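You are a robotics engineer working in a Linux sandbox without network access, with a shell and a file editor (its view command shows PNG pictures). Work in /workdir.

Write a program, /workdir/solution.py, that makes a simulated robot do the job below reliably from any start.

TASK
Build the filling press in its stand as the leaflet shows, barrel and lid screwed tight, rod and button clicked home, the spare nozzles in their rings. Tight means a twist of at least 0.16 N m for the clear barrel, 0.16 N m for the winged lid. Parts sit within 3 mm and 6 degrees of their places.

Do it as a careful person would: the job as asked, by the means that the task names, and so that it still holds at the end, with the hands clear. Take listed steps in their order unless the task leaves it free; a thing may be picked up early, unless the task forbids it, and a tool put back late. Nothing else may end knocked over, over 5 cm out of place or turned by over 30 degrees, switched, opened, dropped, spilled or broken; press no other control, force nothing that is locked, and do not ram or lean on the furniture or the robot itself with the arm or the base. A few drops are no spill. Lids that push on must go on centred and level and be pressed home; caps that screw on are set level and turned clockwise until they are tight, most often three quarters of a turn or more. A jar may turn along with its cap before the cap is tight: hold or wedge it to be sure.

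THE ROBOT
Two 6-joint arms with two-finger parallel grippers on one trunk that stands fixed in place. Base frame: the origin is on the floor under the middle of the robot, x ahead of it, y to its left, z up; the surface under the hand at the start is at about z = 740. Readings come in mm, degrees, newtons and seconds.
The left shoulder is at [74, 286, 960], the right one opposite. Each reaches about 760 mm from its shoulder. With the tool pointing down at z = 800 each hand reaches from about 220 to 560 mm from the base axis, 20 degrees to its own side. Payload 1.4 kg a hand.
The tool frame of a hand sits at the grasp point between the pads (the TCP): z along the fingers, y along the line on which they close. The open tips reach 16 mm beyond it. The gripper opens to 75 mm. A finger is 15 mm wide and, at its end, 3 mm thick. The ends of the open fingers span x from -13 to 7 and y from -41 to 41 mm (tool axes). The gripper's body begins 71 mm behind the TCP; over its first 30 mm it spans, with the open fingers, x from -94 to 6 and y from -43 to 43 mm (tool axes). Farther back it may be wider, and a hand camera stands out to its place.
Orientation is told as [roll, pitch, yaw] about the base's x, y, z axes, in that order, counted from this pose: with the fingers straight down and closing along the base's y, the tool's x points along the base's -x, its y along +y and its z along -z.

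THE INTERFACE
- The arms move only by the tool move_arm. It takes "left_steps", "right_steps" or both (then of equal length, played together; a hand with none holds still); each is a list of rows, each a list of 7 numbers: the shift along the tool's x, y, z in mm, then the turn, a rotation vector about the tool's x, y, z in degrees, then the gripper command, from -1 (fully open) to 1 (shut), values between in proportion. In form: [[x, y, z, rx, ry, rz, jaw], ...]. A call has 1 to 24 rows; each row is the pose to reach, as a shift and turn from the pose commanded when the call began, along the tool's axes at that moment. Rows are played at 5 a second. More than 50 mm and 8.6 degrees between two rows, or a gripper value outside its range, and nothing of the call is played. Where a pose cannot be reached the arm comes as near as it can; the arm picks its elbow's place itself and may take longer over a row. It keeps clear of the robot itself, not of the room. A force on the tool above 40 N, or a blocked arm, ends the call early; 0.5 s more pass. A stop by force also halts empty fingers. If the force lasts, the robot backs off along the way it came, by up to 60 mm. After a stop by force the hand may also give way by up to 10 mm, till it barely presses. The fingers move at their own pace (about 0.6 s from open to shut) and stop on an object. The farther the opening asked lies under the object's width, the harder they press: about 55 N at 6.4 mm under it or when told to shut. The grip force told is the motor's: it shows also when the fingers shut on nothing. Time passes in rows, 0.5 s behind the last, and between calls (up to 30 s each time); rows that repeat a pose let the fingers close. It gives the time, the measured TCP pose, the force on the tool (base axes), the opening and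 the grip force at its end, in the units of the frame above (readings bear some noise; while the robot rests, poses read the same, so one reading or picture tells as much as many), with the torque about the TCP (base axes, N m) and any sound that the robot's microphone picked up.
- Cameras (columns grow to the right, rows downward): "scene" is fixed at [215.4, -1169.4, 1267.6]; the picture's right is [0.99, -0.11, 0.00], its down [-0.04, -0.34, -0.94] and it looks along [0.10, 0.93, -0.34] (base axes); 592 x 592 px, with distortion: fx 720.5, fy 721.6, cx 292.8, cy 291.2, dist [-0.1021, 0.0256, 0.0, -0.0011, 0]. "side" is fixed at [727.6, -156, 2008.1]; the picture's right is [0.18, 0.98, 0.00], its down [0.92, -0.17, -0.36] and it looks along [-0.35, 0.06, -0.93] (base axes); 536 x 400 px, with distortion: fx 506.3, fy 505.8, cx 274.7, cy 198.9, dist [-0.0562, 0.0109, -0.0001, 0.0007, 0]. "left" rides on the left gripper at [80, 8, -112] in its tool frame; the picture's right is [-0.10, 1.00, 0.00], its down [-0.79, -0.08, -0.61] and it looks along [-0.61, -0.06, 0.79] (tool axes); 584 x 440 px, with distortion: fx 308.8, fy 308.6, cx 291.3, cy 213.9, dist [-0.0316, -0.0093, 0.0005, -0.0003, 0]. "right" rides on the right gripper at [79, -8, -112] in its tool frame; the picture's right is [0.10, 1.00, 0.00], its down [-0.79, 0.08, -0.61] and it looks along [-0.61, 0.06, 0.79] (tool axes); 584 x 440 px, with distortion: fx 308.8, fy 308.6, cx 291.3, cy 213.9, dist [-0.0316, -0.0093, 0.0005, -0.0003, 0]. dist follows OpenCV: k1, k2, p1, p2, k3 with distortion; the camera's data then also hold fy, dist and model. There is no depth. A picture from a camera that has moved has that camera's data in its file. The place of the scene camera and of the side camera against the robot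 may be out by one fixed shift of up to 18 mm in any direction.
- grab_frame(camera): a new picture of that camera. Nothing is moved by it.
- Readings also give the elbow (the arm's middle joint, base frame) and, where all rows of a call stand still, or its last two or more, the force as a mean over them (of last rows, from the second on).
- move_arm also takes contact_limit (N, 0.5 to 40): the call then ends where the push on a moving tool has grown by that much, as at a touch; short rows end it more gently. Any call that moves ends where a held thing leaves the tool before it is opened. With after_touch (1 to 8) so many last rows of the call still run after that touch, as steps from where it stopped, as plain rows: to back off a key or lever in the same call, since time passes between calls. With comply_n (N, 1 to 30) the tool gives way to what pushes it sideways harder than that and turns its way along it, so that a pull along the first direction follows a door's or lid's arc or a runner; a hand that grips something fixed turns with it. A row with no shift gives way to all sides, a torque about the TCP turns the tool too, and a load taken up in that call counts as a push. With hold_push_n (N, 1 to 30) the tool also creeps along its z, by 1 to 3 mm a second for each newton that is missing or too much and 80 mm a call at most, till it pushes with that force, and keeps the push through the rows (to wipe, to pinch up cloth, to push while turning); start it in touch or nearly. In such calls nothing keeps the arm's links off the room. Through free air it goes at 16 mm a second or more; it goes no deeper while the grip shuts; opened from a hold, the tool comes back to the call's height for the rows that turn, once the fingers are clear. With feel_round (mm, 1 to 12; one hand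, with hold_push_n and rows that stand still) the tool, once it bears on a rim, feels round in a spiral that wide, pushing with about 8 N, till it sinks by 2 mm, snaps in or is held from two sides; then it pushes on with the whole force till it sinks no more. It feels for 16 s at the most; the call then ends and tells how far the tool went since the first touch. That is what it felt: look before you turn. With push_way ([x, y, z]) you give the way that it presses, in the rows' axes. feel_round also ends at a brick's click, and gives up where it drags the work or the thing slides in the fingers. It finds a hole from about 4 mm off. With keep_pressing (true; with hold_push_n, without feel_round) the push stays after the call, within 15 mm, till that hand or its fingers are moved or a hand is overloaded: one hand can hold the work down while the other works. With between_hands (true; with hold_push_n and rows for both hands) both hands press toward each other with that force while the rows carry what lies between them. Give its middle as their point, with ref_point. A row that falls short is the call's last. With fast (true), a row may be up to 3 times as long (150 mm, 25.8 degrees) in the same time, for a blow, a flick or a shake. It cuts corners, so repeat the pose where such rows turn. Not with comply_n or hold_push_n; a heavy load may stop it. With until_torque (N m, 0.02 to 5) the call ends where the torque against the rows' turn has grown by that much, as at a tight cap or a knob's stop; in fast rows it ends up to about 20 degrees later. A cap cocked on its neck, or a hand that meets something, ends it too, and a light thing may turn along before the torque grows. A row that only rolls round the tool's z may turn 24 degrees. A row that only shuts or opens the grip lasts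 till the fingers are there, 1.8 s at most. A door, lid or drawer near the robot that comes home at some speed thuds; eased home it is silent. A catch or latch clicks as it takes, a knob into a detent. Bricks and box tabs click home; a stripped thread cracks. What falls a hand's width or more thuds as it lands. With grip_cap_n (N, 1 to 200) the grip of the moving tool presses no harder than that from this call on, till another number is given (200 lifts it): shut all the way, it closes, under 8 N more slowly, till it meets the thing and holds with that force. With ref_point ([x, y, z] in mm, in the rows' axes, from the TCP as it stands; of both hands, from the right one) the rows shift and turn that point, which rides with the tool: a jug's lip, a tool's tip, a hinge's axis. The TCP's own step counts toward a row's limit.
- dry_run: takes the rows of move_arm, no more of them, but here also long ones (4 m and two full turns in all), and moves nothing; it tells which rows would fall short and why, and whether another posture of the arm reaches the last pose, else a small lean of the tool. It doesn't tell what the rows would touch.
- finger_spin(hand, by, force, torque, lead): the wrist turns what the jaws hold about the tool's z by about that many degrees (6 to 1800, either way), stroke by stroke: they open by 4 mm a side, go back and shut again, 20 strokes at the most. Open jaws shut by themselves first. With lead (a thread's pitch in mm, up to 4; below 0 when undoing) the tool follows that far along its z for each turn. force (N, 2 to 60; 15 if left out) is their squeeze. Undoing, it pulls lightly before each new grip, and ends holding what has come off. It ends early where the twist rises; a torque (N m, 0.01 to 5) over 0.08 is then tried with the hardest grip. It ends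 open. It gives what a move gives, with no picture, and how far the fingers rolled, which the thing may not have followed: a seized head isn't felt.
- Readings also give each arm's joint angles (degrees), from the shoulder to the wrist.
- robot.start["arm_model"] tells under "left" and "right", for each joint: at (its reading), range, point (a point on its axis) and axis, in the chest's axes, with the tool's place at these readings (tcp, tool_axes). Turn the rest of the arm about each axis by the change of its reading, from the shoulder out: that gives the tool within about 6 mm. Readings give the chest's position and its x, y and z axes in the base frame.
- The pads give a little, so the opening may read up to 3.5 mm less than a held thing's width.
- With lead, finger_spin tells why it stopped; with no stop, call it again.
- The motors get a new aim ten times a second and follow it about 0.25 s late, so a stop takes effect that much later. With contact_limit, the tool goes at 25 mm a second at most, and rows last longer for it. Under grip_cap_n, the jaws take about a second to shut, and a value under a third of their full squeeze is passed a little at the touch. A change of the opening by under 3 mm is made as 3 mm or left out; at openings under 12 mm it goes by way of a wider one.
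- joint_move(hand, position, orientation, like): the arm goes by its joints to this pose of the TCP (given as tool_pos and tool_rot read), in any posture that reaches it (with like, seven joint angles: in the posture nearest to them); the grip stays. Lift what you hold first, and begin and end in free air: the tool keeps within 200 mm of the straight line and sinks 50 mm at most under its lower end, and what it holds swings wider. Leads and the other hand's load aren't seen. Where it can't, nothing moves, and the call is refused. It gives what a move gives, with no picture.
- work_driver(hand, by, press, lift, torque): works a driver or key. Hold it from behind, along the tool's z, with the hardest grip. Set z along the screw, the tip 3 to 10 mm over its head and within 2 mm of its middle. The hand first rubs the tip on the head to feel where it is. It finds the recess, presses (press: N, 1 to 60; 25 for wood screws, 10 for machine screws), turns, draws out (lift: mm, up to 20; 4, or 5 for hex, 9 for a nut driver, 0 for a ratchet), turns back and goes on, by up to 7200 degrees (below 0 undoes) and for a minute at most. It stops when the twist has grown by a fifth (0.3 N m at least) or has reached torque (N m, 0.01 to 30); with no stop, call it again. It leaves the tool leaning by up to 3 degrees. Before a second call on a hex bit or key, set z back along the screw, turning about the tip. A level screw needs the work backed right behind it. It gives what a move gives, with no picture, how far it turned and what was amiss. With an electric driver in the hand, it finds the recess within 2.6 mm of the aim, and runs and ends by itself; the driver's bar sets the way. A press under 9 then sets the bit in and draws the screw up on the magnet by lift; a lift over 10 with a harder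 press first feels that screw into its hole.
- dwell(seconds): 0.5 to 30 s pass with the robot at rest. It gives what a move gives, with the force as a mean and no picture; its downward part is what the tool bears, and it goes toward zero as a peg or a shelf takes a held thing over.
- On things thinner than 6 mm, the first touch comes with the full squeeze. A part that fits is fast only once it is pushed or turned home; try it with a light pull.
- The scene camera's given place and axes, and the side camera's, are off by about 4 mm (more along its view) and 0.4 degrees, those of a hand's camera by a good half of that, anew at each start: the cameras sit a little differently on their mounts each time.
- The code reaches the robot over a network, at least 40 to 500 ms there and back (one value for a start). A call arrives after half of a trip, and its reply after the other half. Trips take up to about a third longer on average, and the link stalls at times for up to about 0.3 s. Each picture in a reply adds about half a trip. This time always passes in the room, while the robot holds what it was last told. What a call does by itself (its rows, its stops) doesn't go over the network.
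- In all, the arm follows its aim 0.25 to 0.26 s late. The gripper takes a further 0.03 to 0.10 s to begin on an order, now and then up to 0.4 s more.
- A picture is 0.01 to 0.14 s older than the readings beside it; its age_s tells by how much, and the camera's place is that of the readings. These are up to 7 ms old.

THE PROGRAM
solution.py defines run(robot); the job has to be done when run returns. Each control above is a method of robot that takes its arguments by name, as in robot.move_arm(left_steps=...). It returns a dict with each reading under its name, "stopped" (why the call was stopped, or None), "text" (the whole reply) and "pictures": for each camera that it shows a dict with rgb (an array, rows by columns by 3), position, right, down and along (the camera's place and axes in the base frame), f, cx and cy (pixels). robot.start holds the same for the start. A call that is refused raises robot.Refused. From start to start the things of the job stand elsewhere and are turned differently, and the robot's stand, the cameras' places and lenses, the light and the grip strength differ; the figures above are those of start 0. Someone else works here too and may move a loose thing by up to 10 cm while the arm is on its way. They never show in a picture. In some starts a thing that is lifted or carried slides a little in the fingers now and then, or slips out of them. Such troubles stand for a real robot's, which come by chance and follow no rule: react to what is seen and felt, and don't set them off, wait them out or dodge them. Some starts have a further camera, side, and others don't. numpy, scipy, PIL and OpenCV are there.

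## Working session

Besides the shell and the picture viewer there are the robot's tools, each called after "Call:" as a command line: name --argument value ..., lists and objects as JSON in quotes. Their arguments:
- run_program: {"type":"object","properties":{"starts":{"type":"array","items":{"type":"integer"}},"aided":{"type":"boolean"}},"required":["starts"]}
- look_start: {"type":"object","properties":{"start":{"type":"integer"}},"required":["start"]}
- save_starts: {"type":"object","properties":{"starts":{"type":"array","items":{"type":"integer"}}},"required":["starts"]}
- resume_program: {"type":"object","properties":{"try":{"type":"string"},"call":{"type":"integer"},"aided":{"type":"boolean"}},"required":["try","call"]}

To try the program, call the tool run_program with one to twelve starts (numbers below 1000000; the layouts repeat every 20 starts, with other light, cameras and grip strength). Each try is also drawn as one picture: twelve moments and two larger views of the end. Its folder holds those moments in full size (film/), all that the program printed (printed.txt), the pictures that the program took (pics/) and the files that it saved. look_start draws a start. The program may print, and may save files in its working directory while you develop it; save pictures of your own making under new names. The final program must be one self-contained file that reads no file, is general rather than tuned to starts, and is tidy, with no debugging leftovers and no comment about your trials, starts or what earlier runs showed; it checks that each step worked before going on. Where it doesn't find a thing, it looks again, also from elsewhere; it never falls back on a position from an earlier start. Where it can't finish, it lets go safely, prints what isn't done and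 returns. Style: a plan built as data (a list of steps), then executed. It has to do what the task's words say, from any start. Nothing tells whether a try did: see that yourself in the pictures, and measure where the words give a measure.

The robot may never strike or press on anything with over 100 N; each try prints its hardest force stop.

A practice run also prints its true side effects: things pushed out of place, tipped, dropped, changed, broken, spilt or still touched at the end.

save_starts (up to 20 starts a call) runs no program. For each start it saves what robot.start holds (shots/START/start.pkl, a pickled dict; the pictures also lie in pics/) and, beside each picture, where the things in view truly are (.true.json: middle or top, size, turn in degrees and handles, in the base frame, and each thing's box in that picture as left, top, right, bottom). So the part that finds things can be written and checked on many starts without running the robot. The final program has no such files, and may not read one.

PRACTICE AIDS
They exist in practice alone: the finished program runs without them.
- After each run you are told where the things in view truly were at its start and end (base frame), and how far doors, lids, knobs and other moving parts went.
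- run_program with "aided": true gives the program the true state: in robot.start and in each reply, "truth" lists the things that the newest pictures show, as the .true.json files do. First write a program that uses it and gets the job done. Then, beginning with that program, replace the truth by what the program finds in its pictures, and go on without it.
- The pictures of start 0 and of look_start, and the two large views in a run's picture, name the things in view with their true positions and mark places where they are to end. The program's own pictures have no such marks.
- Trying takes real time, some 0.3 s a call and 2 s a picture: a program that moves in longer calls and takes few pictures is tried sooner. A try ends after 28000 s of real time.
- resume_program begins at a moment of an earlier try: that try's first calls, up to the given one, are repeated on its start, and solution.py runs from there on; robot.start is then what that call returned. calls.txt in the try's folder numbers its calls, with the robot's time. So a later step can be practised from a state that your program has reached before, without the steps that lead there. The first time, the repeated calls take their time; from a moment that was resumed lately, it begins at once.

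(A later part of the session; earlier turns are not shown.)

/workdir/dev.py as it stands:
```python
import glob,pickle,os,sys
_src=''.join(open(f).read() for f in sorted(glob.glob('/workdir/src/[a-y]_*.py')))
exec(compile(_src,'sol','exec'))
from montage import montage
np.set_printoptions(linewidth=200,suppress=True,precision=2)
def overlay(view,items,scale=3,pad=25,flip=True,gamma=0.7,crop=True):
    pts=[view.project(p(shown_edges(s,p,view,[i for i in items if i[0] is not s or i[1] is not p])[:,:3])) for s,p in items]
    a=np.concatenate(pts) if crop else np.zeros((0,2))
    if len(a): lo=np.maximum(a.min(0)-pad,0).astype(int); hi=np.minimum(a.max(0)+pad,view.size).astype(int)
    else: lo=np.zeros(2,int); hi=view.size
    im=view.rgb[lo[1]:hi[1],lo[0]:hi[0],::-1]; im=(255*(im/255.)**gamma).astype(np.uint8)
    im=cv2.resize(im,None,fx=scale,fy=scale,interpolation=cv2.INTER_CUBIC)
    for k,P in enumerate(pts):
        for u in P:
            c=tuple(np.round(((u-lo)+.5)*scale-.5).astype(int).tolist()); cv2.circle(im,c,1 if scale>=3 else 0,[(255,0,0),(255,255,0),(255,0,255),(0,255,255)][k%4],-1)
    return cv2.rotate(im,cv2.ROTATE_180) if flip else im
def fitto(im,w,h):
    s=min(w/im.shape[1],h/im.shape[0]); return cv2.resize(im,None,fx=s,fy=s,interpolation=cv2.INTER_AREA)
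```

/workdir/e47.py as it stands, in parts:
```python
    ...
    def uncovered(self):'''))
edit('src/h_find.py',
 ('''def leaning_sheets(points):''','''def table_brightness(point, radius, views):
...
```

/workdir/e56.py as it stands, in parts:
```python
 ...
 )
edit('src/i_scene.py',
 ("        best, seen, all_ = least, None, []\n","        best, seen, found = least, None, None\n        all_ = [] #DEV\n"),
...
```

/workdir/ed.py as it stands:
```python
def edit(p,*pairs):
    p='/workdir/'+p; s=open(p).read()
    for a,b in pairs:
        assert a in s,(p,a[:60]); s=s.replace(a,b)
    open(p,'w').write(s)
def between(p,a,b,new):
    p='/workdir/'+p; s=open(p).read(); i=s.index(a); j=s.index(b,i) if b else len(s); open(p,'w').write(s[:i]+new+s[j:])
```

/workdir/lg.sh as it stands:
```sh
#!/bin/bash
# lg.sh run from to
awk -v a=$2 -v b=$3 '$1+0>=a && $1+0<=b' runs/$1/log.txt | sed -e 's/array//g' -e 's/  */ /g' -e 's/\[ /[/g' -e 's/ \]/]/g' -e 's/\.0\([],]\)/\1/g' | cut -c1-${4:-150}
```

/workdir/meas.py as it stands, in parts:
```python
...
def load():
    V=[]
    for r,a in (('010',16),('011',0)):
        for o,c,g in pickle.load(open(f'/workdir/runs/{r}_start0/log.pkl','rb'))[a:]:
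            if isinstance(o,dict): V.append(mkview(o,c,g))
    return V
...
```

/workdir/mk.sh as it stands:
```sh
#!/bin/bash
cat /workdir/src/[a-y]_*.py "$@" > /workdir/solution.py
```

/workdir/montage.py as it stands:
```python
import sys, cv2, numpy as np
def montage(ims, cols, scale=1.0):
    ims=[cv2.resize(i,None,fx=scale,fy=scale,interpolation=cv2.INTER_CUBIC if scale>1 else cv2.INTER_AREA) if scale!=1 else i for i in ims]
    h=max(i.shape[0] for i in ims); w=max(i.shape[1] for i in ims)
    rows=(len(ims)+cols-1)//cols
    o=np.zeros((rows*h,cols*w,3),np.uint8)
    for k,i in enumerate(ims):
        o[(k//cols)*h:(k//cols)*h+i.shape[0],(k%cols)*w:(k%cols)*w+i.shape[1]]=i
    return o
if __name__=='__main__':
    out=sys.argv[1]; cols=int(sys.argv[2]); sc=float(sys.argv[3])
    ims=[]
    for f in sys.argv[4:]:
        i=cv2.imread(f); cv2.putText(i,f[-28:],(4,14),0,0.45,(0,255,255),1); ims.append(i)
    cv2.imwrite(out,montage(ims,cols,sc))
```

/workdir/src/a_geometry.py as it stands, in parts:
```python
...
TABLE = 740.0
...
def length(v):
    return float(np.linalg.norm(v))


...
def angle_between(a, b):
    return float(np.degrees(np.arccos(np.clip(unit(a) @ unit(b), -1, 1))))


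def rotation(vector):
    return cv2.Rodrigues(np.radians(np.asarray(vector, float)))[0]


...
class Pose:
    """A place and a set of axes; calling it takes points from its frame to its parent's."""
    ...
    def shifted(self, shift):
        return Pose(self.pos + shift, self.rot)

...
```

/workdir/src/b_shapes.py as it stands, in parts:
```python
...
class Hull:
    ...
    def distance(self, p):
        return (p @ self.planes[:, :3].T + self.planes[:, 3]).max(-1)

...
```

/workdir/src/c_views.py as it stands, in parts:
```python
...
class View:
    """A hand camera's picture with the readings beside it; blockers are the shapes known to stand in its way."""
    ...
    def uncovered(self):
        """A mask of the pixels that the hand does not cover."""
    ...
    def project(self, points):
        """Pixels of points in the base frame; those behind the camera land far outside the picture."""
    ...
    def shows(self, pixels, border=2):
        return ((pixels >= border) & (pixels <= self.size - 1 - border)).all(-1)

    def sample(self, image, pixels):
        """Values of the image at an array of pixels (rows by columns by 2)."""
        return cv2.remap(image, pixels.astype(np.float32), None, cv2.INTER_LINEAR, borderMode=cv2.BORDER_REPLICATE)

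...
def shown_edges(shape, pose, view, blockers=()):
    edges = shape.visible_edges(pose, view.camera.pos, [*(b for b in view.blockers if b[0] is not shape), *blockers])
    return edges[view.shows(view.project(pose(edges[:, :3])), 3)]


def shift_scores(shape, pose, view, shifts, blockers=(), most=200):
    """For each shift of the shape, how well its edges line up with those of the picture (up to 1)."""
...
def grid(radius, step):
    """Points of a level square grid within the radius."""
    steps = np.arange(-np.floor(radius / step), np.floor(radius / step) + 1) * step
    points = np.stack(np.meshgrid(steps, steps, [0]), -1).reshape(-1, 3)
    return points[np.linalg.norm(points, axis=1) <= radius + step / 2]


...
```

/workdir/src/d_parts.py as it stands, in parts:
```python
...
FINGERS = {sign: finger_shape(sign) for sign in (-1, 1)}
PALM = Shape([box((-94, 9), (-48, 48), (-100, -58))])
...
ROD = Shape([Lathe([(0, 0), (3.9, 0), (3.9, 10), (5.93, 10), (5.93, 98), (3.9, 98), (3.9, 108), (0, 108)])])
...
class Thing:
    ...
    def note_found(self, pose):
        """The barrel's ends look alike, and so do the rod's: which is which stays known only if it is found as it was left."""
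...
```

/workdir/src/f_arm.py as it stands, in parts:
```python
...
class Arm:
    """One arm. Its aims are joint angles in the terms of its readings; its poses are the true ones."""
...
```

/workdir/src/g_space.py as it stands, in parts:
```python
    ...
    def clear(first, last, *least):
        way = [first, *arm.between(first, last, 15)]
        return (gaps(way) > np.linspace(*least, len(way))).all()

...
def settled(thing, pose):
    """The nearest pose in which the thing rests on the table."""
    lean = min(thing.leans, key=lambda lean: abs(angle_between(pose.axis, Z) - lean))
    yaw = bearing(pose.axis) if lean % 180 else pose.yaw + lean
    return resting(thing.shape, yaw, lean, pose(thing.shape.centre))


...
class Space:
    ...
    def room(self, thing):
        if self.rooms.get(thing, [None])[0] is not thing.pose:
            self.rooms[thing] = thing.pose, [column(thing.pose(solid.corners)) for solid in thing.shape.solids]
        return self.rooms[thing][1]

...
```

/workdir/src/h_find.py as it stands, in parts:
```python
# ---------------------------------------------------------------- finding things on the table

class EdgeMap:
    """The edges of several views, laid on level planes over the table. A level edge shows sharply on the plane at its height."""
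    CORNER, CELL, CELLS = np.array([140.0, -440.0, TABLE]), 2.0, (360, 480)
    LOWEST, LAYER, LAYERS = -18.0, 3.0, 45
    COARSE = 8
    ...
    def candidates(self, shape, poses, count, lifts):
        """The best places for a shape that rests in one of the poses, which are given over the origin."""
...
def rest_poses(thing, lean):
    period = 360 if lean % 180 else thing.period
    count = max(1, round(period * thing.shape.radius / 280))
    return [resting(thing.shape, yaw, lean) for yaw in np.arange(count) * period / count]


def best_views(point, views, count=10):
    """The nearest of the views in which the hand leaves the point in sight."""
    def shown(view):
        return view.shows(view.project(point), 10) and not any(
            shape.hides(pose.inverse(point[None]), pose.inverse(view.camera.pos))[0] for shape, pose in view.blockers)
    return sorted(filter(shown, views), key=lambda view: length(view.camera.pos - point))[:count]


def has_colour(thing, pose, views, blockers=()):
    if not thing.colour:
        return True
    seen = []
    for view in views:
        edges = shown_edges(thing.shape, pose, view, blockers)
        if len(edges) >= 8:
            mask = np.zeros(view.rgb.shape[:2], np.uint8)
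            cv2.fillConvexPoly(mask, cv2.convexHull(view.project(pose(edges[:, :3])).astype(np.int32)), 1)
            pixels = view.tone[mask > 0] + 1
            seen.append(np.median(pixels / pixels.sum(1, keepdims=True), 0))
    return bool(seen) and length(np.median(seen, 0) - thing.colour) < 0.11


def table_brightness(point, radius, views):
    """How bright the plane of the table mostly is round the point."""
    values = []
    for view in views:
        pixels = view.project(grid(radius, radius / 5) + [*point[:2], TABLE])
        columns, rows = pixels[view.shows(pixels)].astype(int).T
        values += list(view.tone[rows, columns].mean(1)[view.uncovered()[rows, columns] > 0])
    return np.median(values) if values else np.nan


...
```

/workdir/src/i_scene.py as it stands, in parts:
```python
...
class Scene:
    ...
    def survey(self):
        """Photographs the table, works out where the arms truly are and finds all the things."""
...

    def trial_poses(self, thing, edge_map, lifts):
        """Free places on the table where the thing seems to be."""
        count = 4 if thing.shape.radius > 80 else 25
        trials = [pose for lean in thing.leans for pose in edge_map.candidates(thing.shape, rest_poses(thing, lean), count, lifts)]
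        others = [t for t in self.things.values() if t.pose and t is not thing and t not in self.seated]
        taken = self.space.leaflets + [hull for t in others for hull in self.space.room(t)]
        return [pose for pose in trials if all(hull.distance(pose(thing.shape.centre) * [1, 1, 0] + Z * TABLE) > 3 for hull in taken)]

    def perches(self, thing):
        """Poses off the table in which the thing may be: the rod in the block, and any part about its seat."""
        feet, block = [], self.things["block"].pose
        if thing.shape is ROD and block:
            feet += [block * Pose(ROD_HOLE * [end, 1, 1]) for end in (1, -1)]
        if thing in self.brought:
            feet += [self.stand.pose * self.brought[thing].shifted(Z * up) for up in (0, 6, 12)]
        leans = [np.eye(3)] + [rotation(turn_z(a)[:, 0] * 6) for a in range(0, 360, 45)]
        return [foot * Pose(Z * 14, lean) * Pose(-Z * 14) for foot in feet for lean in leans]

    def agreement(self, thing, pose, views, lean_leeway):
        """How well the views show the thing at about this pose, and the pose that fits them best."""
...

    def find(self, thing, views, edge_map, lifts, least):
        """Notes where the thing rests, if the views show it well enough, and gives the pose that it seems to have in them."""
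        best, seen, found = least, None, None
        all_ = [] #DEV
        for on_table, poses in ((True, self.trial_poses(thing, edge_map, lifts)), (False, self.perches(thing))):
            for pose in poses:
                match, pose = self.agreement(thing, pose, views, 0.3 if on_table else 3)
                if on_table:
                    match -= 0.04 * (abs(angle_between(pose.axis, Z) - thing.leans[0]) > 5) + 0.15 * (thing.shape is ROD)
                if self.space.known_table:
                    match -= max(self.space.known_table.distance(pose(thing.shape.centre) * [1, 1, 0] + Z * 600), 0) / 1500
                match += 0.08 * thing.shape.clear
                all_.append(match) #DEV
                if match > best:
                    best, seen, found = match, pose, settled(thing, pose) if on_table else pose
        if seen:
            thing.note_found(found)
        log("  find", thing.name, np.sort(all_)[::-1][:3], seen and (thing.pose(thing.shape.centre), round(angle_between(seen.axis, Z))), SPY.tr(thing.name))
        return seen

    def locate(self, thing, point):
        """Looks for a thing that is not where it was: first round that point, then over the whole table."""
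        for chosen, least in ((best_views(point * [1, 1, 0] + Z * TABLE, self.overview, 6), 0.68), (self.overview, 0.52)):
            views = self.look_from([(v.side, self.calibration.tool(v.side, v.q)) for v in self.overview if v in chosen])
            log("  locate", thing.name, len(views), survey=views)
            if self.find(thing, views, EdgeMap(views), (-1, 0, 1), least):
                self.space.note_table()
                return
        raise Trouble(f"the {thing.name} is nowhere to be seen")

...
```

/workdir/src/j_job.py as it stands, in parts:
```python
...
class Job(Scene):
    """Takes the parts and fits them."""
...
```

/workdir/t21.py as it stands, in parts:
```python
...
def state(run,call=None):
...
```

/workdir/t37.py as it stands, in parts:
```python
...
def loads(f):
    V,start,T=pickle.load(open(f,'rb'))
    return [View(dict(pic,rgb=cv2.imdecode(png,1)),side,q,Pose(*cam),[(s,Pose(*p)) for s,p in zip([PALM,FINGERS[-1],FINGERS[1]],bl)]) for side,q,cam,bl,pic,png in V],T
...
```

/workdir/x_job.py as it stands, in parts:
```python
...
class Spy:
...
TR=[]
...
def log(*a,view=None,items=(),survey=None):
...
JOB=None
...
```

```bash
cd /workdir && ./lg.sh 060_start71 60 290 170 | tail -22; grep -B3 "===== screw_tight barrel" runs/060_start69/log.txt | head -4 | cut -c1-140; cat t47.py; python3 -c "
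import pickle,glob,os
f=max(glob.glob('runs/060_start69/st*.pkl'),key=lambda f:int(os.path.basename(f)[2:-4])); print(pickle.load(open(f,'rb'))['truth']['yellow nozzle'])" | cut -c1-200
```

```text
75 find green nozzle [0.91 0.22 0.] (([428.12, 311.07, 759.]), 0) ([437, 312, 759], [740, 778], 161, 0)
75 find pink nozzle [0.91 0. 0.] (([437.77, 232.11, 759.]), 0) ([446, 233, 759], [740, 778], 155, 0)
75 find yellow nozzle [0.91 0.48 0.41] (([371.11, -144.11, 759.]), 0) ([379, -144, 759], [740, 778], -1, 0)
75 find rod [0.82 0.55 0.53] (([354.51, 137.28, 797.92]), 1) ([362, 138, 798], [744, 852], -92, 0)
75 ===== set_in green nozzle
75 take green nozzle left tilt 37 26.5 False [428.39 311.14 740.] to goal
80 measure green nozzle 0.92 166 [-0.46 -2.32 -1.1 -0.05 0.02 -0.] 0.92
85 grip [0.43 0.5 0.41] [-0.08 0.01 0.02] 25.7
88 TROUBLE the left arm did not get there: INJECTED green nozzle from 49
111 locate green nozzle 6
111 find green nozzle [0. 0. -0.04] None ([462, 274, 751], [726, 775], -171, 69)
184 locate green nozzle 24
184 find green nozzle [0. -0.04 -0.04] None ([462, 274, 751], [726, 775], -171, 69)
184 TROUBLE the green nozzle is nowhere to be seen
189 take green nozzle left tilt 37 26.5 False [429.03 308.19 789.5] to goal
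194 measure green nozzle 0.04 166 [1.6 -0.53 0.37 -0. -0. -0.] 0.04
212 locate green nozzle 6
212 find green nozzle [0. 0. -0.04] None ([462, 274, 751], [726, 775], -171, 69)
285 locate green nozzle 24
285 find green nozzle [0. -0.04 -0.04] None ([462, 274, 751], [726, 775], -171, 69)
285 TROUBLE the green nozzle is nowhere to be seen
285 Traceback (most recent call last):
353   measure stand 0.84 751 [ 0.85  1.37 -0.52  0.09  0.17  0.21] 0.84
353   check yellow nozzle 0.88 113 [-0.57  0.06  0.71 -0.26 -0.55  0.46]
353 truth ([491.0, 133.0, 782.0], [763.0, 801.0], 142.0, 0)
353 ===== screw_tight barrel
from t37 import *
run,c,name=sys.argv[1],int(sys.argv[2]),sys.argv[3].replace('_',' ')
j=state(run,c); V,T=loads(f'runs/{run}/s{c}.pkl'); t=j.things[name]; j.brightness=0; em=EdgeMap(V); tr=np.array(T[name]['centre'],float); print(T[name])
for lean in t.leans:
    C=em.candidates(t.shape,rest_poses(t,lean),25,(-1,0,1))
    for k,p in enumerate(C):
        m=p(t.shape.centre)
        if length((m-tr)[:2])<35:
            others=[x for x in j.things.values() if x.pose and x is not t and x not in j.seated]
            print(lean,k,m,round(bearing(p.axis)),'agree %.2f'%j.agreement(t,p,V,0.3)[0],'room',round(min(h.distance(m*[1,1,0]+Z*TABLE) for x in others for h in j.space.room(x))),'leaf',[round(h.distance(m*[1,1,0]+Z*TABLE)) for h in j.space.leaflets])
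near=best_views(tr,V,6)
cv2.imwrite('v/s.png',np.hstack([crop(v,tr,size=220) for v in near]))
{'name': 'yellow nozzle', 'centre': [490.0, 132.0, 782.0], 'size': [27.0, 27.0, 38.0], 'yaw': 137.0, 'tilt': 0, 'foot_top_z': [763.0, 801.0]}
```

```bash
cd /workdir && python3 t47.py 060_start71 111 green_nozzle; cat t37.py | head -20
```

```text
{'name': 'green nozzle', 'centre': [462.0, 274.0, 751.0], 'size': [27.0, 27.0, 38.0], 'yaw': -171.0, 'tilt': 69, 'foot_top_z': [726.0, 775.0]}
69 10 [440.   268.   747.87] 53 agree 0.00 room 22 leaf [263]
180 12 [454. 252. 756.] 0 agree 0.00 room 13 leaf [249]
from t21 import *
import re
def loads(f):
    V,start,T=pickle.load(open(f,'rb'))
    return [View(dict(pic,rgb=cv2.imdecode(png,1)),side,q,Pose(*cam),[(s,Pose(*p)) for s,p in zip([PALM,FINGERS[-1],FINGERS[1]],bl)]) for side,q,cam,bl,pic,png in V],T
def stats(pose,views):
    ch=[];br=[]
    for v in views:
        e=shown_edges(BARREL,pose,v)
        if len(e)<8: continue
        px,n=v.trace(e,pose); c=[]
        for d in (-8,-4,4,8):
            o,w=v.nearest_edges(px+n*d,n,1.5); c.append(((w>0)&(abs(o)<1)).mean())
        ch.append(np.mean(c))
        m=np.zeros(v.rgb.shape[:2],np.uint8); cv2.fillConvexPoly(m,cv2.convexHull(px.astype(np.int32)),1); b=cv2.dilate(m,np.ones((17,17)))-cv2.dilate(m,np.ones((5,5)))
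        g=v.tone.mean(2); br.append((np.median(g[m>0]),np.median(g[b>0])))
    return np.mean(ch),np.median(br,0).round()
if __name__=='__main__':
  for d in sorted(glob.glob('runs/0[34]*_start*')):
    if int(d[5:8])<35 or os.path.exists(d+'/origin') or not os.path.exists(d+'/log.txt'): continue
```

View /workdir/v/s.png

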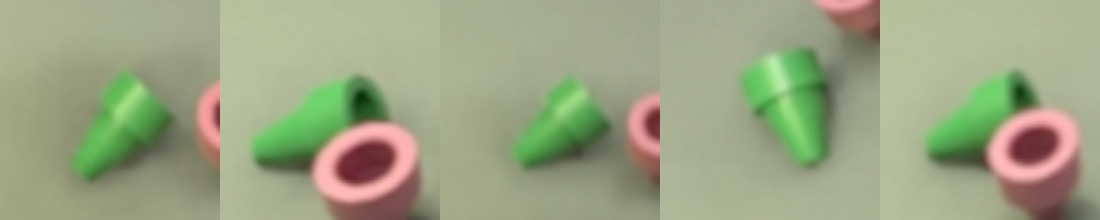

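```bash
cd /workdir && for f in runs/060*/log.txt; do awk -v r=$(basename $(dirname $f)) '/ locate /{n=$NF; getline; print substr(r,10),n,$0}' $f; done | sed -e 's/array//g' -e 's/  */ /g' -e 's/\[ /[/g' -e 's/ \]/]/g' -e 's/\.0\([],]\)/\1/g' -e 's/ find//' -e 's/\[7[0-9]*, [78][0-9]*\], //' -e 's/\(\.[0-9]\)[0-9]*,/,/g' | cut -c1-130
```

```text
60 5 134 pink nozzle [0.68 0.43 0.28] (([296, 191, 750.87]), 69) ([295, 192, 751], -14, 69)
60 6 258 barrel [0.69 0.24 0.18] (([520, -281.8 , 760.55]), 90) ([519, -278, 761], -84, 90)
60 3 421 lid [0.77 0.36 0.] (([231, -281, 751.5]), 0) ([232, -279, 751], 129, 0)
61 6 138 pink nozzle [0.84 0.39 0.37] (([362, 183.4 , 750.87]), 69) ([365, 186, 751], -13, 69)
61 6 194 ring [0.9 0.69 0.28] (([229, -149.6 , 747.5]), 0) ([231, -148, 747], -48, 0)
61 3 222 ring [0.93 0.71 0.3] (([230, -149, 747.5]), 0) ([232, -149, 747], -48, 0)
61 6 309 yellow nozzle [0.82 0.35 0.31] (([351, -109, 750.87]), 70) ([353, -109, 751], 93, 69)
61 6 375 barrel [0.83 0.36 0.34] (([501, -147, 760.55]), 90) ([504, -147, 761], -20, 90)
61 6 572 lid [0.84 0.35 0.] (([362, -196, 751.5]), 0) ([364, -195, 751], -114, 0)
61 6 653 piston [0.82 0.78 0.66] (([375, 101, 751.35]), 0) ([378, 102, 751], -99, 0)
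61 6 717 rod [0.8 0.77 0.67] (([241. , 30, 796.83]), 6) ([243, 34, 798], -88, 7)
61 6 940 button [0.96 0.61 0.59] (([519.6 , 227, 751.5]), 0) ([524, 229, 752], 157, 0)
63 6 140 pink nozzle [0.93 0.5 0.37] (([276, -17, 759.]), 0) ([273, -19, 759], -70, 0)
63 6 204 ring [0.95 0.73 0.34] (([454, -141, 747.5]), 0) ([450, -142, 747], -159, 0)
63 6 315 barrel [0.81 0.39 0.36] (([626, -195, 760.55]), 90) ([621, -197, 761], 98, 90)
63 6 511 lid [0.88 0.41 0.] (([315, -176, 751.5]), 0) ([312, -177, 751], 75, 0)
63 6 591 piston [0.85 0.75 0.73] (([485, -265, 751.35]), 0) ([481, -266, 751], -138, 0)
63 6 680 rod [0.88 0.61 0.55] (([340.2 , 85, 796.19]), 5) ([336, 84, 798], -78, 5)
63 6 922 button [0.95 0.63 0.61] (([458, 237, 751.5]), 0) ([455, 235, 752], -121, 0)
66 6 99 green nozzle [0.66 0.43 0.] None ([365, 437, 751], 3, 69)
66 24 173 green nozzle [0.67 0.43 0.41] (([347, 444, 750.87]), 69) ([365, 437, 751], 3, 69)
66 6 236 pink nozzle [0.76 0.39 0.39] (([396, -22, 750.87]), 69) ([404, -32, 751], 59, 69)
66 6 319 ring [0.96 0.72 -0.04] (([405, 87, 747.5]), 0) ([416, 79, 747], -99, 0)
66 6 387 yellow nozzle [0.92 0.43 0.] (([431, 238.2 , 759.]), 0) ([445, 229, 759], -113, 0)
66 6 445 barrel [0.76 0.3 0.26] (([565, -85, 760.55]), 90) ([570, -100, 761], -107, 90)
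66 6 633 lid [0.89 0.35 0.] (([386, -111, 751.5]), 0) ([393, -120, 751], -8, 0)
66 6 980 piston [0.87 0.74 0.45] (([631, 176, 751.35]), 0) ([644, 163, 751], 13, 0)
66 6 1046 rod [0.85 0.81 0.48] (([368, 156, 797.84]), 7) ([379, 149, 798], -88, 7)
66 6 1264 button [0.92 0.66 0.47] (([436, 415, 751.5]), 0) ([453, 406, 752], 167, 0)
69 4 107 green nozzle [0.76 0.48 0.4] (([234, 144, 750.87]), 69) ([246, 149, 751], 121, 69)
69 6 149 green nozzle [0.77 0.35 0.33] (([267, -42, 750.87]), 69) ([283, -38, 751], 84, 69)
69 6 242 ring [0.94 0.7 0.31] (([419, 371, 747.5]), 0) ([426, 378, 747], -95, 0)
69 6 307 yellow nozzle [0.81 0.34 0.28] (([422, 217, 750.87]), 69) ([433, 224, 751], 46, 69)
69 6 389 barrel [0.76 0.34 0.27] (([512, -107, 760.55]), 90) ([529, -98, 761], -85, 90)
69 6 544 lid [0.88 0.3 0.] (([355, -133, 751.5]), 0) ([372, -127, 751], 63, 0)
69 3 823 piston [0.82 0.77 0.66] (([217, 115, 751.35]), 0) ([229, 119, 751], -156, 0)
69 6 1074 button [0.9 0.44 0.33] (([359, 15, 751.5]), 0) ([374, 21, 752], 73, 0)
71 6 111 green nozzle [0. 0. -0.04] None ([462, 274, 751], -171, 69)
71 24 184 green nozzle [0. -0.04 -0.04] None ([462, 274, 751], -171, 69)
71 6 212 green nozzle [0. 0. -0.04] None ([462, 274, 751], -171, 69)
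71 24 285 green nozzle [0. -0.04 -0.04] None ([462, 274, 751], -171, 69)
```

```bash
cd /workdir && cat > e57.py <<'E'
from ed import *
between('src/i_scene.py','    def trial_poses(self, thing, edge_map, lifts):','    def perches(self, thing):','''    def on_free_table(self, thing, poses):
        """Those of the poses at which no other thing is known to be."""
        others = [t for t in self.things.values() if t.pose and t is not thing and t not in self.seated]
        taken = self.space.leaflets + [hull for t in others for hull in self.space.room(t)]
        return [pose for pose in poses if all(hull.distance(pose(thing.shape.centre) * [1, 1, 0] + Z * TABLE) > 3 for hull in taken)]

    def poses_by_edges(self, thing, edge_map, lifts):
        count = 4 if thing.shape.radius > 80 else 25
        poses = [pose for lean in thing.leans for pose in edge_map.candidates(thing.shape, rest_poses(thing, lean), count, lifts)]
        return self.on_free_table(thing, poses)

    def poses_by_colour(self, thing, views):
        spots = self.on_free_table(thing, [Pose(spot - thing.shape.centre) for spot in coloured_spots(thing.colour, views)])
        return [best_rest_pose(thing, lean, spot(thing.shape.centre), views) for spot in spots[:3] for lean in thing.leans]

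''')
between('src/i_scene.py','    def find(self, thing, views, edge_map, lifts, least):','    def locate(self, thing, point):','''    def rate(self, thing, pose, views, on_table):
        """How likely the thing is to rest at about this pose, the pose that it seems to have, and the one that it then has."""
        match, seen = self.agreement(thing, pose, views, 0.3 if on_table else 3)
        if on_table:
            match -= 0.04 * (abs(angle_between(seen.axis, Z) - thing.leans[0]) > 5) + 0.15 * (thing.shape is ROD)
        if self.space.known_table:
            match -= max(self.space.known_table.distance(seen(thing.shape.centre) * [1, 1, 0] + Z * 600), 0) / 1500
        return match + 0.08 * thing.shape.clear, seen, settled(thing, seen) if on_table else seen

    def find(self, thing, views, edge_map, lifts, least):
        """Notes where the thing rests, if the views show it well enough, and gives the pose that it seems to have in them."""
        trials = [(least, None, None)] + [self.rate(thing, pose, views, False) for pose in self.perches(thing)]
        trials += [self.rate(thing, pose, views, True) for pose in self.poses_by_edges(thing, edge_map, lifts)]
        n_ = len(trials) #DEV
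        if thing.colour and thing.shape.radius < 80 and all(match < 0.8 for match, _, _ in trials):
            trials += [self.rate(thing, pose, views, True) for pose in self.poses_by_colour(thing, views)]
        _, seen, pose = max(trials, key=lambda trial: trial[0])
        if seen:
            thing.note_found(pose)
        log("  find", thing.name, *[np.sort([t[0] for t in part])[::-1][:3] for part in (trials[1:n_], trials[n_:]) if part], seen and (thing.pose(thing.shape.centre), round(angle_between(seen.axis, Z))), SPY.tr(thing.name))
        return seen

''')
between('src/h_find.py','def has_colour(thing, pose, views, blockers=()):','def table_brightness(','''def colour_shares(tones):
    return (tones + 1) / (tones + 1).sum(-1, keepdims=True)


def has_colour(thing, pose, views, blockers=()):
    if not thing.colour:
        return True
    seen = []
    for view in views:
        edges = shown_edges(thing.shape, pose, view, blockers)
        if len(edges) >= 8:
            mask = np.zeros(view.rgb.shape[:2], np.uint8)
            cv2.fillConvexPoly(mask, cv2.convexHull(view.project(pose(edges[:, :3])).astype(np.int32)), 1)
            seen.append(np.median(colour_shares(view.tone[mask > 0]), 0))
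    return bool(seen) and length(np.median(seen, 0) - thing.colour) < COLOUR_LEEWAY


def coloured_spots(colour, views):
    """Points just over the table that the views agree to show in this colour, the clearest first."""
    rows, columns = (np.arange(0, n * EdgeMap.CELL, 4) for n in EdgeMap.CELLS)
    points = EdgeMap.CORNER + rows[:, None, None] * X + columns[:, None] * Y + Z * 10
    votes, count = np.zeros((2, *points.shape[:2]))
    for view in views:
        pixels = view.project(points)
        shown = view.shows(pixels) & (view.sample(view.uncovered(), pixels) > 0)
        votes += shown & (np.linalg.norm(colour_shares(view.sample(view.tone, pixels)) - colour, axis=2) < COLOUR_LEEWAY)
        count += shown
    near, around = (cv2.GaussianBlur(votes / (count + 1), (0, 0), cells) for cells in (2.5, 10))
    merit = near - around
    peaks = (merit == cv2.dilate(merit, np.ones((9, 9)))) & (merit > 0.1)
    return points[peaks][np.argsort(-merit[peaks])]


def best_rest_pose(thing, lean, point, views):
    """The pose with this lean, resting near the point, whose edges line up best with those of the views."""
    poses = [pose.shifted(point * [1, 1, 0]) for pose in rest_poses(thing, lean)]
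    shifts, near = grid(14, 2), best_views(point, views, 4)
    scores = np.array([sum((shift_scores(thing.shape, pose, view, shifts, most=80) for view in near), 0 * shifts[:, 0]) for pose in poses])
    best, shift = np.unravel_index(scores.argmax(), scores.shape)
    return poses[best].shifted(shifts[shift])


''')
edit('src/h_find.py',('''finding things on the table

''','''finding things on the table

COLOUR_LEEWAY = 0.11


'''))
E
python3 e57.py; cat > t61.py <<'E'
from t37 import *
import dev
def L(*a,**k): print(*a)
class S_:
    def tr(s,n): t=s.T.get(n); return t and (t['centre'],t['yaw'],t['tilt'])
dev.SPY=S_()
for a in sys.argv[1:]:
    run,c,name=a.split(':'); name=name.replace('_',' ')
    j=state(run,int(c)); dev.log=L; V,T=loads(f'runs/{run}/s{c}.pkl'); dev.SPY.T=T; j.brightness=0; t=j.things[name]
    em=EdgeMap(V); t0=time.time(); j.find(t,V,em,(-1,0,1),0.5); t1=time.time()
    P=j.poses_by_colour(t,V); t2=time.time()
    print('    spots',coloured_spots(t.colour,V)[:4,:2].tolist(),'by colour',[round(j.rate(t,p,V,True)[0],2) for p in P],'%.1f %.1f s'%(t1-t0,t2-t1))
E
python3 t61.py 060_start71:111:green_nozzle 060_start71:184:green_nozzle 060_start66:99:green_nozzle 060_start60:134:pink_nozzle 060_start66:236:pink_nozzle 060_start69:107:green_nozzle 060_start69:307:yellow_nozzle 060_start61:194:ring 058_start84:161:ring 060_start60:421:lid 060_start61:653:piston 060_start69:1074:button 2>&1 | sed -e 's/array//g' -e 's/  */ /g' | cut -c1-190
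```

```text
 find green nozzle [ 0. 0. -0.04] [ 0.76 0.34 -0.04] (([453.69, 273.31, 750.87]), 69) ([462.0, 274.0, 751.0], -171.0, 69)
 spots [[456.0, 272.0], [444.0, 444.0], [776.0, -88.0], [636.0, 60.0]] by colour [0.34, 0.76, -0.04, np.float64(-0.07), np.float64(-0.11), np.float64(-0.11)] 1.3 0.5 s
 find green nozzle [ 0. -0.04 -0.04] [ 0.74 0.31 -0.04] (([453.17, 273.17, 750.87]), 69) ([462.0, 274.0, 751.0], -171.0, 69)
 spots [[456.0, 272.0], [444.0, 444.0], [768.0, -80.0], [636.0, 56.0]] by colour [0.31, 0.74, -0.04, np.float64(-0.07), np.float64(-0.11), np.float64(-0.11)] 1.5 0.6 s
 find green nozzle [0.66 0.43 0. ] [ 0.66 0.41 -0.04] (([346.92, 443.87, 750.87]), 69) ([365.0, 437.0, 751.0], 3.0, 69)
 spots [[348.0, 444.0], [432.0, 516.0], [804.0, -92.0], [556.0, 56.0]] by colour [np.float64(-0.04), np.float64(0.66), np.float64(0.41), np.float64(-0.06), np.float64(-0.1), np.float64(-0.09
 find pink nozzle [0.68 0.43 0.28] [0.66 0.45 0.28] (([296.72, 191.93, 750.87]), 69) ([295.0, 192.0, 751.0], -14.0, 69)
 spots [[300.0, 192.0], [704.0, -152.0], [572.0, 140.0], [824.0, 292.0]] by colour [0.28, 0.66, 0.45, np.float64(-0.27), np.float64(-0.32), np.float64(-0.32), np.float64(-0.24), np.float64(-
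 find pink nozzle [0.76 0.39 0.39] [0.73 0.41 0.35] (([396.04, -22.94, 750.87]), 69) ([404.0, -32.0, 751.0], 59.0, 69)
 spots [[396.0, -28.0], [804.0, -100.0], [564.0, 24.0], [696.0, 220.0]] by colour [0.35, 0.73, 0.41] 1.5 0.2 s
 find green nozzle [0.76 0.48 0.4 ] [0.76 0.42 0. ] (([234.44, 144.62, 750.87]), 69) ([246.0, 149.0, 751.0], 121.0, 69)
 spots [[236.0, 140.0], [508.0, 56.0]] by colour [0.0, 0.76, 0.42] 1.2 0.2 s
 find yellow nozzle [0.81 0.34 0.28] (([422.73, 217.69, 750.87]), 69) ([433.0, 224.0, 751.0], 46.0, 69)
 spots [[424.0, 212.0], [416.0, 516.0], [436.0, -364.0], [460.0, -432.0]] by colour [0.33, 0.82, 0.33, np.float64(-0.07), np.float64(0.45), np.float64(-0.12), np.float64(-0.14), np.float64(-
 find ring [0.93 0.71 0.3 ] (([ 229.48, -149.6 , 747.5 ]), 0) ([231.0, -148.0, 747.0], -48.0, 0)
 spots [[524.0, 240.0], [356.0, -208.0], [368.0, -180.0], [644.0, -132.0]] by colour [0.93, 0.71, 0.33, np.float64(-0.08), np.float64(-0.12), np.float64(-0.14), np.float64(-0.14), np.float64
 find ring [0.79 0.26 0. ] [0.79 0.31 0. ] (([ 728.29, -113.78, 765. ]), 90) ([746.0, -120.0, 765.0], -45.0, 90)
 spots [[508.0, 72.0], [548.0, 72.0], [420.0, -116.0], [800.0, 116.0]] by colour [0.0, 0.31, 0.79, np.float64(-0.05), np.float64(-0.09), np.float64(-0.08), np.float64(-0.1), np.float64(-0.14
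 find lid [0.77 0.36 0. ] [0.76 0.4 ] (([ 231.96, -281.49, 751.5 ]), 0) ([232.0, -279.0, 751.0], 129.0, 0)
 spots [[332.0, -8.0], [224.0, -276.0], [676.0, -92.0], [456.0, -116.0]] by colour [0.76, 0.4] 2.4 0.8 s
 find piston [0.82 0.78 0.66] (([375.37, 101.01, 751.35]), 0) ([378.0, 102.0, 751.0], -99.0, 0)
 spots [[752.0, 516.0], [460.0, 64.0], [428.0, -416.0], [436.0, -68.0]] by colour [np.float64(0.02), np.float64(-0.01), np.float64(-0.01), np.float64(-0.12), np.float64(-0.16), np.float64(-0
 find button [0.9 0.44 0.33] (([359.43, 15.25, 751.5 ]), 0) ([374.0, 21.0, 752.0], 73.0, 0)
 spots [[364.0, 16.0], [676.0, 20.0], [616.0, 320.0], [496.0, 148.0]] by colour [0.9, 0.35, 0.43, np.float64(-0.09), np.float64(-0.13), np.float64(-0.13)] 1.1 0.5 s
```

```bash
cd /workdir && cat > t62.py <<'E'
import glob,re,collections,numpy as np
D=collections.defaultdict(list)
for f in sorted(glob.glob('runs/04[3-9]*/log.txt')+glob.glob('runs/0[5-9]*/log.txt')):
    for l in open(f):
        m=re.match(r'(\d+)\s+find ([a-z ]+) \[([^\]]*)\]',l)
        if m and int(m[1])<80:
            v=[float(x) for x in m[3].split()]
            D[m[2]].append((round(v[0]-v[1],2),v[0],f[5:-8]))
for k,v in D.items(): print(k,len(v),'least match',min(x[1] for x in v),'least margins',sorted(v)[:4])
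E
python3 t62.py; cat > t63.py <<'E'
from t37 import *
import dev
for a in sys.argv[1:]:
    run,c,name=a.split(':'); name=name.replace('_',' ')
    j=state(run,int(c)); V,T=loads(f'runs/{run}/s{c}.pkl'); j.brightness=0; t=j.things[name]
    R=sorted([j.rate(t,p,V,True) for p in j.poses_by_edges(t,EdgeMap(V),(-1,0,1))],key=lambda r:-r[0])[:3]
    print(a,[(round(float(m),2),s(t.shape.centre).round().tolist(),round(angle_between(s.axis,Z))) for m,s,p in R])
E
python3 t63.py 060_start61:653:piston 060_start69:823:piston
```

```text
stand 43 least match 0.77 least margins [(0.2, 0.78, '044_start44'), (0.23, 0.82, '046_start64'), (0.23, 0.82, '049_start64'), (0.23, 0.82, '052_start64')]
block 43 least match 0.75 least margins [(0.13, 0.88, '046_start28'), (0.13, 0.88, '049_start28'), (0.14, 0.83, '058_start36'), (0.14, 0.87, '060_start61')]
ring 43 least match 0.87 least margins [(0.17, 0.88, '044_start44'), (0.17, 0.91, '058_start84'), (0.2, 0.92, '046_start64'), (0.2, 0.94, '058_start38')]
lid 43 least match 0.8 least margins [(0.39, 0.82, '044_start42'), (0.39, 0.87, '060_start63'), (0.4, 0.8, '060_start60'), (0.41, 0.82, '044_start2')]
button 43 least match 0.79 least margins [(0.16, 0.79, '044_start23'), (0.17, 0.87, '044_start42'), (0.21, 0.86, '044_start2'), (0.21, 0.9, '044_start33')]
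piston 43 least match 0.78 least margins [(0.02, 0.79, '058_start36'), (0.02, 0.8, '044_start21'), (0.02, 0.82, '052_start35'), (0.03, 0.78, '058_start39')]
barrel 43 least match 0.68 least margins [(0.09, 0.73, '044_start44'), (0.09, 0.75, '044_start4'), (0.12, 0.68, '046_start26'), (0.14, 0.77, '046_start30')]
green nozzle 43 least match 0.86 least margins [(0.4, 0.86, '052_start26'), (0.43, 0.9, '060_start69'), (0.46, 0.91, '060_start66'), (0.47, 0.91, '058_start37')]
pink nozzle 43 least match 0.87 least margins [(0.33, 0.9, '060_start69'), (0.41, 0.94, '060_start63'), (0.43, 0.95, '052_start35'), (0.45, 0.88, '052_start30')]
yellow nozzle 43 least match 0.74 least margins [(0.26, 0.74, '044_start2'), (0.27, 0.88, '052_start28'), (0.28, 0.74, '044_start42'), (0.28, 0.87, '049_start28')]
rod 43 least match 0.76 least margins [(0.04, 0.87, '058_start39'), (0.07, 0.91, '044_start21'), (0.08, 0.88, '044_start20'), (0.08, 0.89, '060_start60')]
060_start61:653:piston [(0.82, [375.0, 101.0, 752.0], 0), (0.78, [375.0, 101.0, 742.0], 180), (0.66, [379.0, 99.0, 745.0], 124)]
060_start69:823:piston [(0.82, [217.0, 116.0, 754.0], 0), (0.77, [217.0, 116.0, 743.0], 180), (0.66, [489.0, 174.0, 753.0], 123)]
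```

```bash
cd /workdir && cat > e58.py <<'E'
from ed import *
between('src/i_scene.py','    def rate(self, thing, pose, views, on_table):','        n_ = len(trials) #DEV','''    def rate(self, thing, pose, views, lifts=None):
        """How likely the thing is to rest at about this pose, the pose that it seems to have, and the one that it then has.

        Without lifts, the layers of the edge map at which the table may seem to be, the pose is not on the table.
        """
        match, seen = self.agreement(thing, pose, views, 0.3 if lifts else 3)
        middle, pose = seen(thing.shape.centre), settled(thing, seen) if lifts else seen
        if lifts:
            lift = middle[2] - pose(thing.shape.centre)[2]
            match -= 0.03 * max(abs(lift - EdgeMap.LAYER * np.clip(lift / EdgeMap.LAYER, min(lifts), max(lifts))) - 1, 0)
            match -= 0.04 * (abs(angle_between(seen.axis, Z) - thing.leans[0]) > 5) + 0.15 * (thing.shape is ROD)
        if self.space.known_table:
            match -= max(self.space.known_table.distance(middle * [1, 1, 0] + Z * 600), 0) / 1500
        return match + 0.08 * thing.shape.clear, seen, pose

    def find(self, thing, views, edge_map, lifts, least):
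        """Notes where the thing rests, if the views show it well enough, and gives the pose that it seems to have in them."""
        trials = [(least, None, None)] + [self.rate(thing, pose, views) for pose in self.perches(thing)]
        trials += [self.rate(thing, pose, views, lifts) for pose in self.poses_by_edges(thing, edge_map, lifts)]
''')
edit('src/i_scene.py',("self.rate(thing, pose, views, True) for pose in self.poses_by_colour","self.rate(thing, pose, views, lifts) for pose in self.poses_by_colour"),
 ("round(angle_between(seen.axis, Z))), SPY.tr(thing.name))\n        return seen","round(angle_between(seen.axis, Z))), SPY.tr(thing.name), seen and 'lift %.0f' % (seen(thing.shape.centre) - thing.pose(thing.shape.centre))[2])\n        return seen"))
E
python3 e58.py; cat > t64.py <<'E'
from t37 import *
import dev
for run in sys.argv[1:]:
    V,start,T=pickle.load(open(sorted(glob.glob(f'runs/{run}/s[0-9]*.pkl'),key=lambda f:int(os.path.basename(f)[1:-4]))[0],'rb'))
    class R: pass
    r=R(); r.start=start; out=[]
    class S_:
        def tr(s,n): return T.get(n)
    dev.SPY=S_()
    def L(*a,**k):
        if a[0].strip()=='find':
            b=np.sort(np.concatenate([x for x in a[2:] if isinstance(x,np.ndarray)]))[::-1]; pos,tr=a[-3],a[-2]
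            bad='' if not tr or pos and length(pos[0][:2]-tr['centre'][:2])<28 and abs(pos[1]-tr['tilt'])<8 else ' BAD'
            out.append('%s %.2f/%.2f %s%s'%(a[1][:3],a[2][0],a[2][1],a[-1] and a[-1][5:],bad))
    dev.log=L; j=Job(r)
    views=[View(dict(pic,rgb=cv2.imdecode(png,1)),side,q,Pose(*cam),[(s,Pose(*p)) for s,p in zip([PALM,FINGERS[-1],FINGERS[1]],bl)]) for side,q,cam,bl,pic,png in V]
    j.look_from=lambda places:views; Arm.take_aim=lambda s:None; j.survey(); print(run[4:],' | '.join(out),flush=True)
E
export OMP_NUM_THREADS=1 OPENBLAS_NUM_THREADS=1; (python3 t64.py 058_start36 044_start21 052_start35 044_start2 046_start26 > o1.txt 2>&1 &  python3 t64.py 058_start39 044_start44 044_start42 044_start23 060_start66 > o2.txt 2>&1; wait); cat o1.txt o2.txt
```

```text
start36 sta 0.85/0.54 -7 | blo 0.83/0.69 -2 | rin 0.95/0.73 -8 | lid 0.86/0.41 -1 | but 0.91/0.58 -1 | pis 0.79/0.65 2 | bar 0.82/0.47 -0 | gre 0.91/0.28 -1 | pin 0.89/0.35 1 | yel 0.92/0.37 -1 | rod 0.84/0.65 0
start21 sta 0.81/0.47 -1 | blo 0.89/0.77 1 | rin 0.94/0.69 -0 | lid 0.83/0.36 -1 | but 0.96/0.64 -1 | pis 0.80/0.59 0 | bar 0.78/0.37 -2 | gre 0.91/0.33 -1 | pin 0.92/0.35 -0 | yel 0.91/0.44 -1 | rod 0.91/0.84 0
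start35 sta 0.87/0.47 -9 | blo 0.88/0.68 -5 | rin 0.95/0.74 -7 | lid 0.88/0.39 -8 | but 0.95/0.55 -0 | pis 0.82/0.64 0 | bar 0.89/0.66 -2 | gre 0.95/0.30 -1 | pin 0.95/0.52 -1 | yel 0.95/0.42 -0 | rod 0.89/0.70 0
start2 sta 0.78/0.45 -7 | blo 0.81/0.65 -3 | rin 0.89/0.67 -6 | lid 0.83/0.42 -3 | but 0.87/0.60 -4 | pis 0.81/0.49 -1 | bar 0.76/0.52 -1 | gre 0.89/0.29 -1 | pin 0.91/0.28 -1 | yel 0.74/0.46 2 | rod 0.84/0.75 0
start26 sta 0.78/0.00 0 | blo 0.82/0.65 2 | rin 0.89/0.67 1 | lid 0.83/0.31 1 | but 0.89/0.63 0 | pis 0.81/0.67 -2 | bar 0.66/0.33 -5 | gre 0.86/0.27 1 | pin 0.88/0.30 -0 | yel 0.89/0.25 -0 | rod 0.78/0.45 0
start39 sta 0.86/0.49 0 | blo 0.88/0.71 2 | rin 0.93/0.69 2 | lid 0.82/0.31 3 | but 0.88/0.50 -0 | pis 0.78/0.55 0 | bar 0.71/0.39 -1 | gre 0.95/0.39 -1 | pin 0.91/0.13 -1 | yel 0.92/0.42 -2 | rod 0.87/0.83 0
start44 sta 0.78/0.58 -8 | blo 0.88/0.64 -5 | rin 0.88/0.72 -10 | lid 0.87/0.39 -7 | but 0.83/0.46 1 | pis 0.85/0.54 -1 | bar 0.73/0.62 -0 | gre 0.90/0.00 0 | pin 0.95/0.30 -0 | yel 0.92/0.44 -1 | rod 0.87/0.60 0
start42 sta 0.82/0.48 -7 | blo 0.82/0.65 -3 | rin 0.89/0.67 -6 | lid 0.82/0.41 -3 | but 0.88/0.67 -4 | pis 0.81/0.49 -1 | bar 0.81/0.54 -1 | gre 0.90/0.00 -1 | pin 0.90/0.30 -1 | yel 0.75/0.46 2 | rod 0.85/0.75 0
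start23 sta 0.84/0.54 -7 | blo 0.81/0.64 -4 | rin 0.94/0.72 -6 | lid 0.86/0.38 -4 | but 0.80/0.66 -2 | pis 0.86/0.61 -1 | bar 0.69/0.42 -4 | gre 0.92/0.23 0 | pin 0.94/0.32 0 | yel 0.89/0.46 -0 | rod 0.84/0.64 0
start66 sta 0.85/0.49 -0 | blo 0.86/0.67 2 | rin 0.91/0.69 1 | lid 0.87/0.34 1 | but 0.92/0.64 1 | pis 0.88/0.61 -2 | bar 0.75/0.36 -2 | gre 0.91/0.31 1 | pin 0.94/0.25 -0 | yel 0.92/0.24 0 | rod 0.81/0.48 0
```

```bash
cd /workdir && python3 - <<'E'
from ed import *
edit('src/i_scene.py',("            match -= 0.03 * max(abs(lift - EdgeMap.LAYER * np.clip(lift / EdgeMap.LAYER, min(lifts), max(lifts))) - 1, 0)\n",
 "            match -= 0.04 * max(min(lifts) * EdgeMap.LAYER - lift - 2, lift - max(lifts) * EdgeMap.LAYER - 2, 0)\n"))
E
cat > x_drop2.py <<'E'
import random
LIMIT=2300
DROP_P=0.4
_get=Spy.__getattr__
def _getattr(self,n):
    g=_get(self,n)
    if n!='move_arm': return g
    def h(**k):
        j=JOB; arm=j and j.holder
        if 'rng' not in self.__dict__: self.rng=random.Random(round(self.start['left_tool_pos'][0]*10+self.start['pictures']['left']['f']*100)); self.dropped=set()
        if arm and f'{arm.side}_steps' in k and 'grip_cap_n' not in k and arm.opening==0 and arm.load.thing.name not in self.dropped and arm.load.thing not in j.seated:
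            t=arm.load.thing; rows=k[f'{arm.side}_steps']; ok=[]
            for i,row in enumerate(rows):
                pose=arm.tool*Pose(row[:3],rotation(row[3:6]))*arm.load.pose
                low=pose(t.shape.corners)[:,2].min()-TABLE
                if i and 22<low<170 and length(row[:2])+abs(row[2])>0 and length((pose.pos-(arm.tool*arm.load.pose).pos)[:2])>40 and min(x.distance(pose.pos*[1,1,0]+Z*700) for x in j.space.room(j.stand))>25 and pose.pos[0]>260: ok.append((i,low))
            if ok:
                self.dropped.add(t.name)
                if self.rng.random()<(0.8 if t.name in('rod','barrel') else DROP_P):
                    i,low=self.rng.choice(ok); jaw=1-2*min(arm.width+14,75)/75
                    g(**{f'{arm.side}_steps':rows[:i]+[[*rows[i][:6],jaw]]*min(3,24-i)}); r=dict(g(**{f'{arm.side}_steps':[[0,0,0,0,0,0,1]]*4}))
                    r['stopped']=f'INJECTED {t.name} from {low:.0f}'; TR.clear()
                    return r
        return g(**k)
    return h
Spy.__getattr__=_getattr
E
./mk.sh x_job.py x_drop2.py && python3 -c "import solution"
```

```text
(no output)
```

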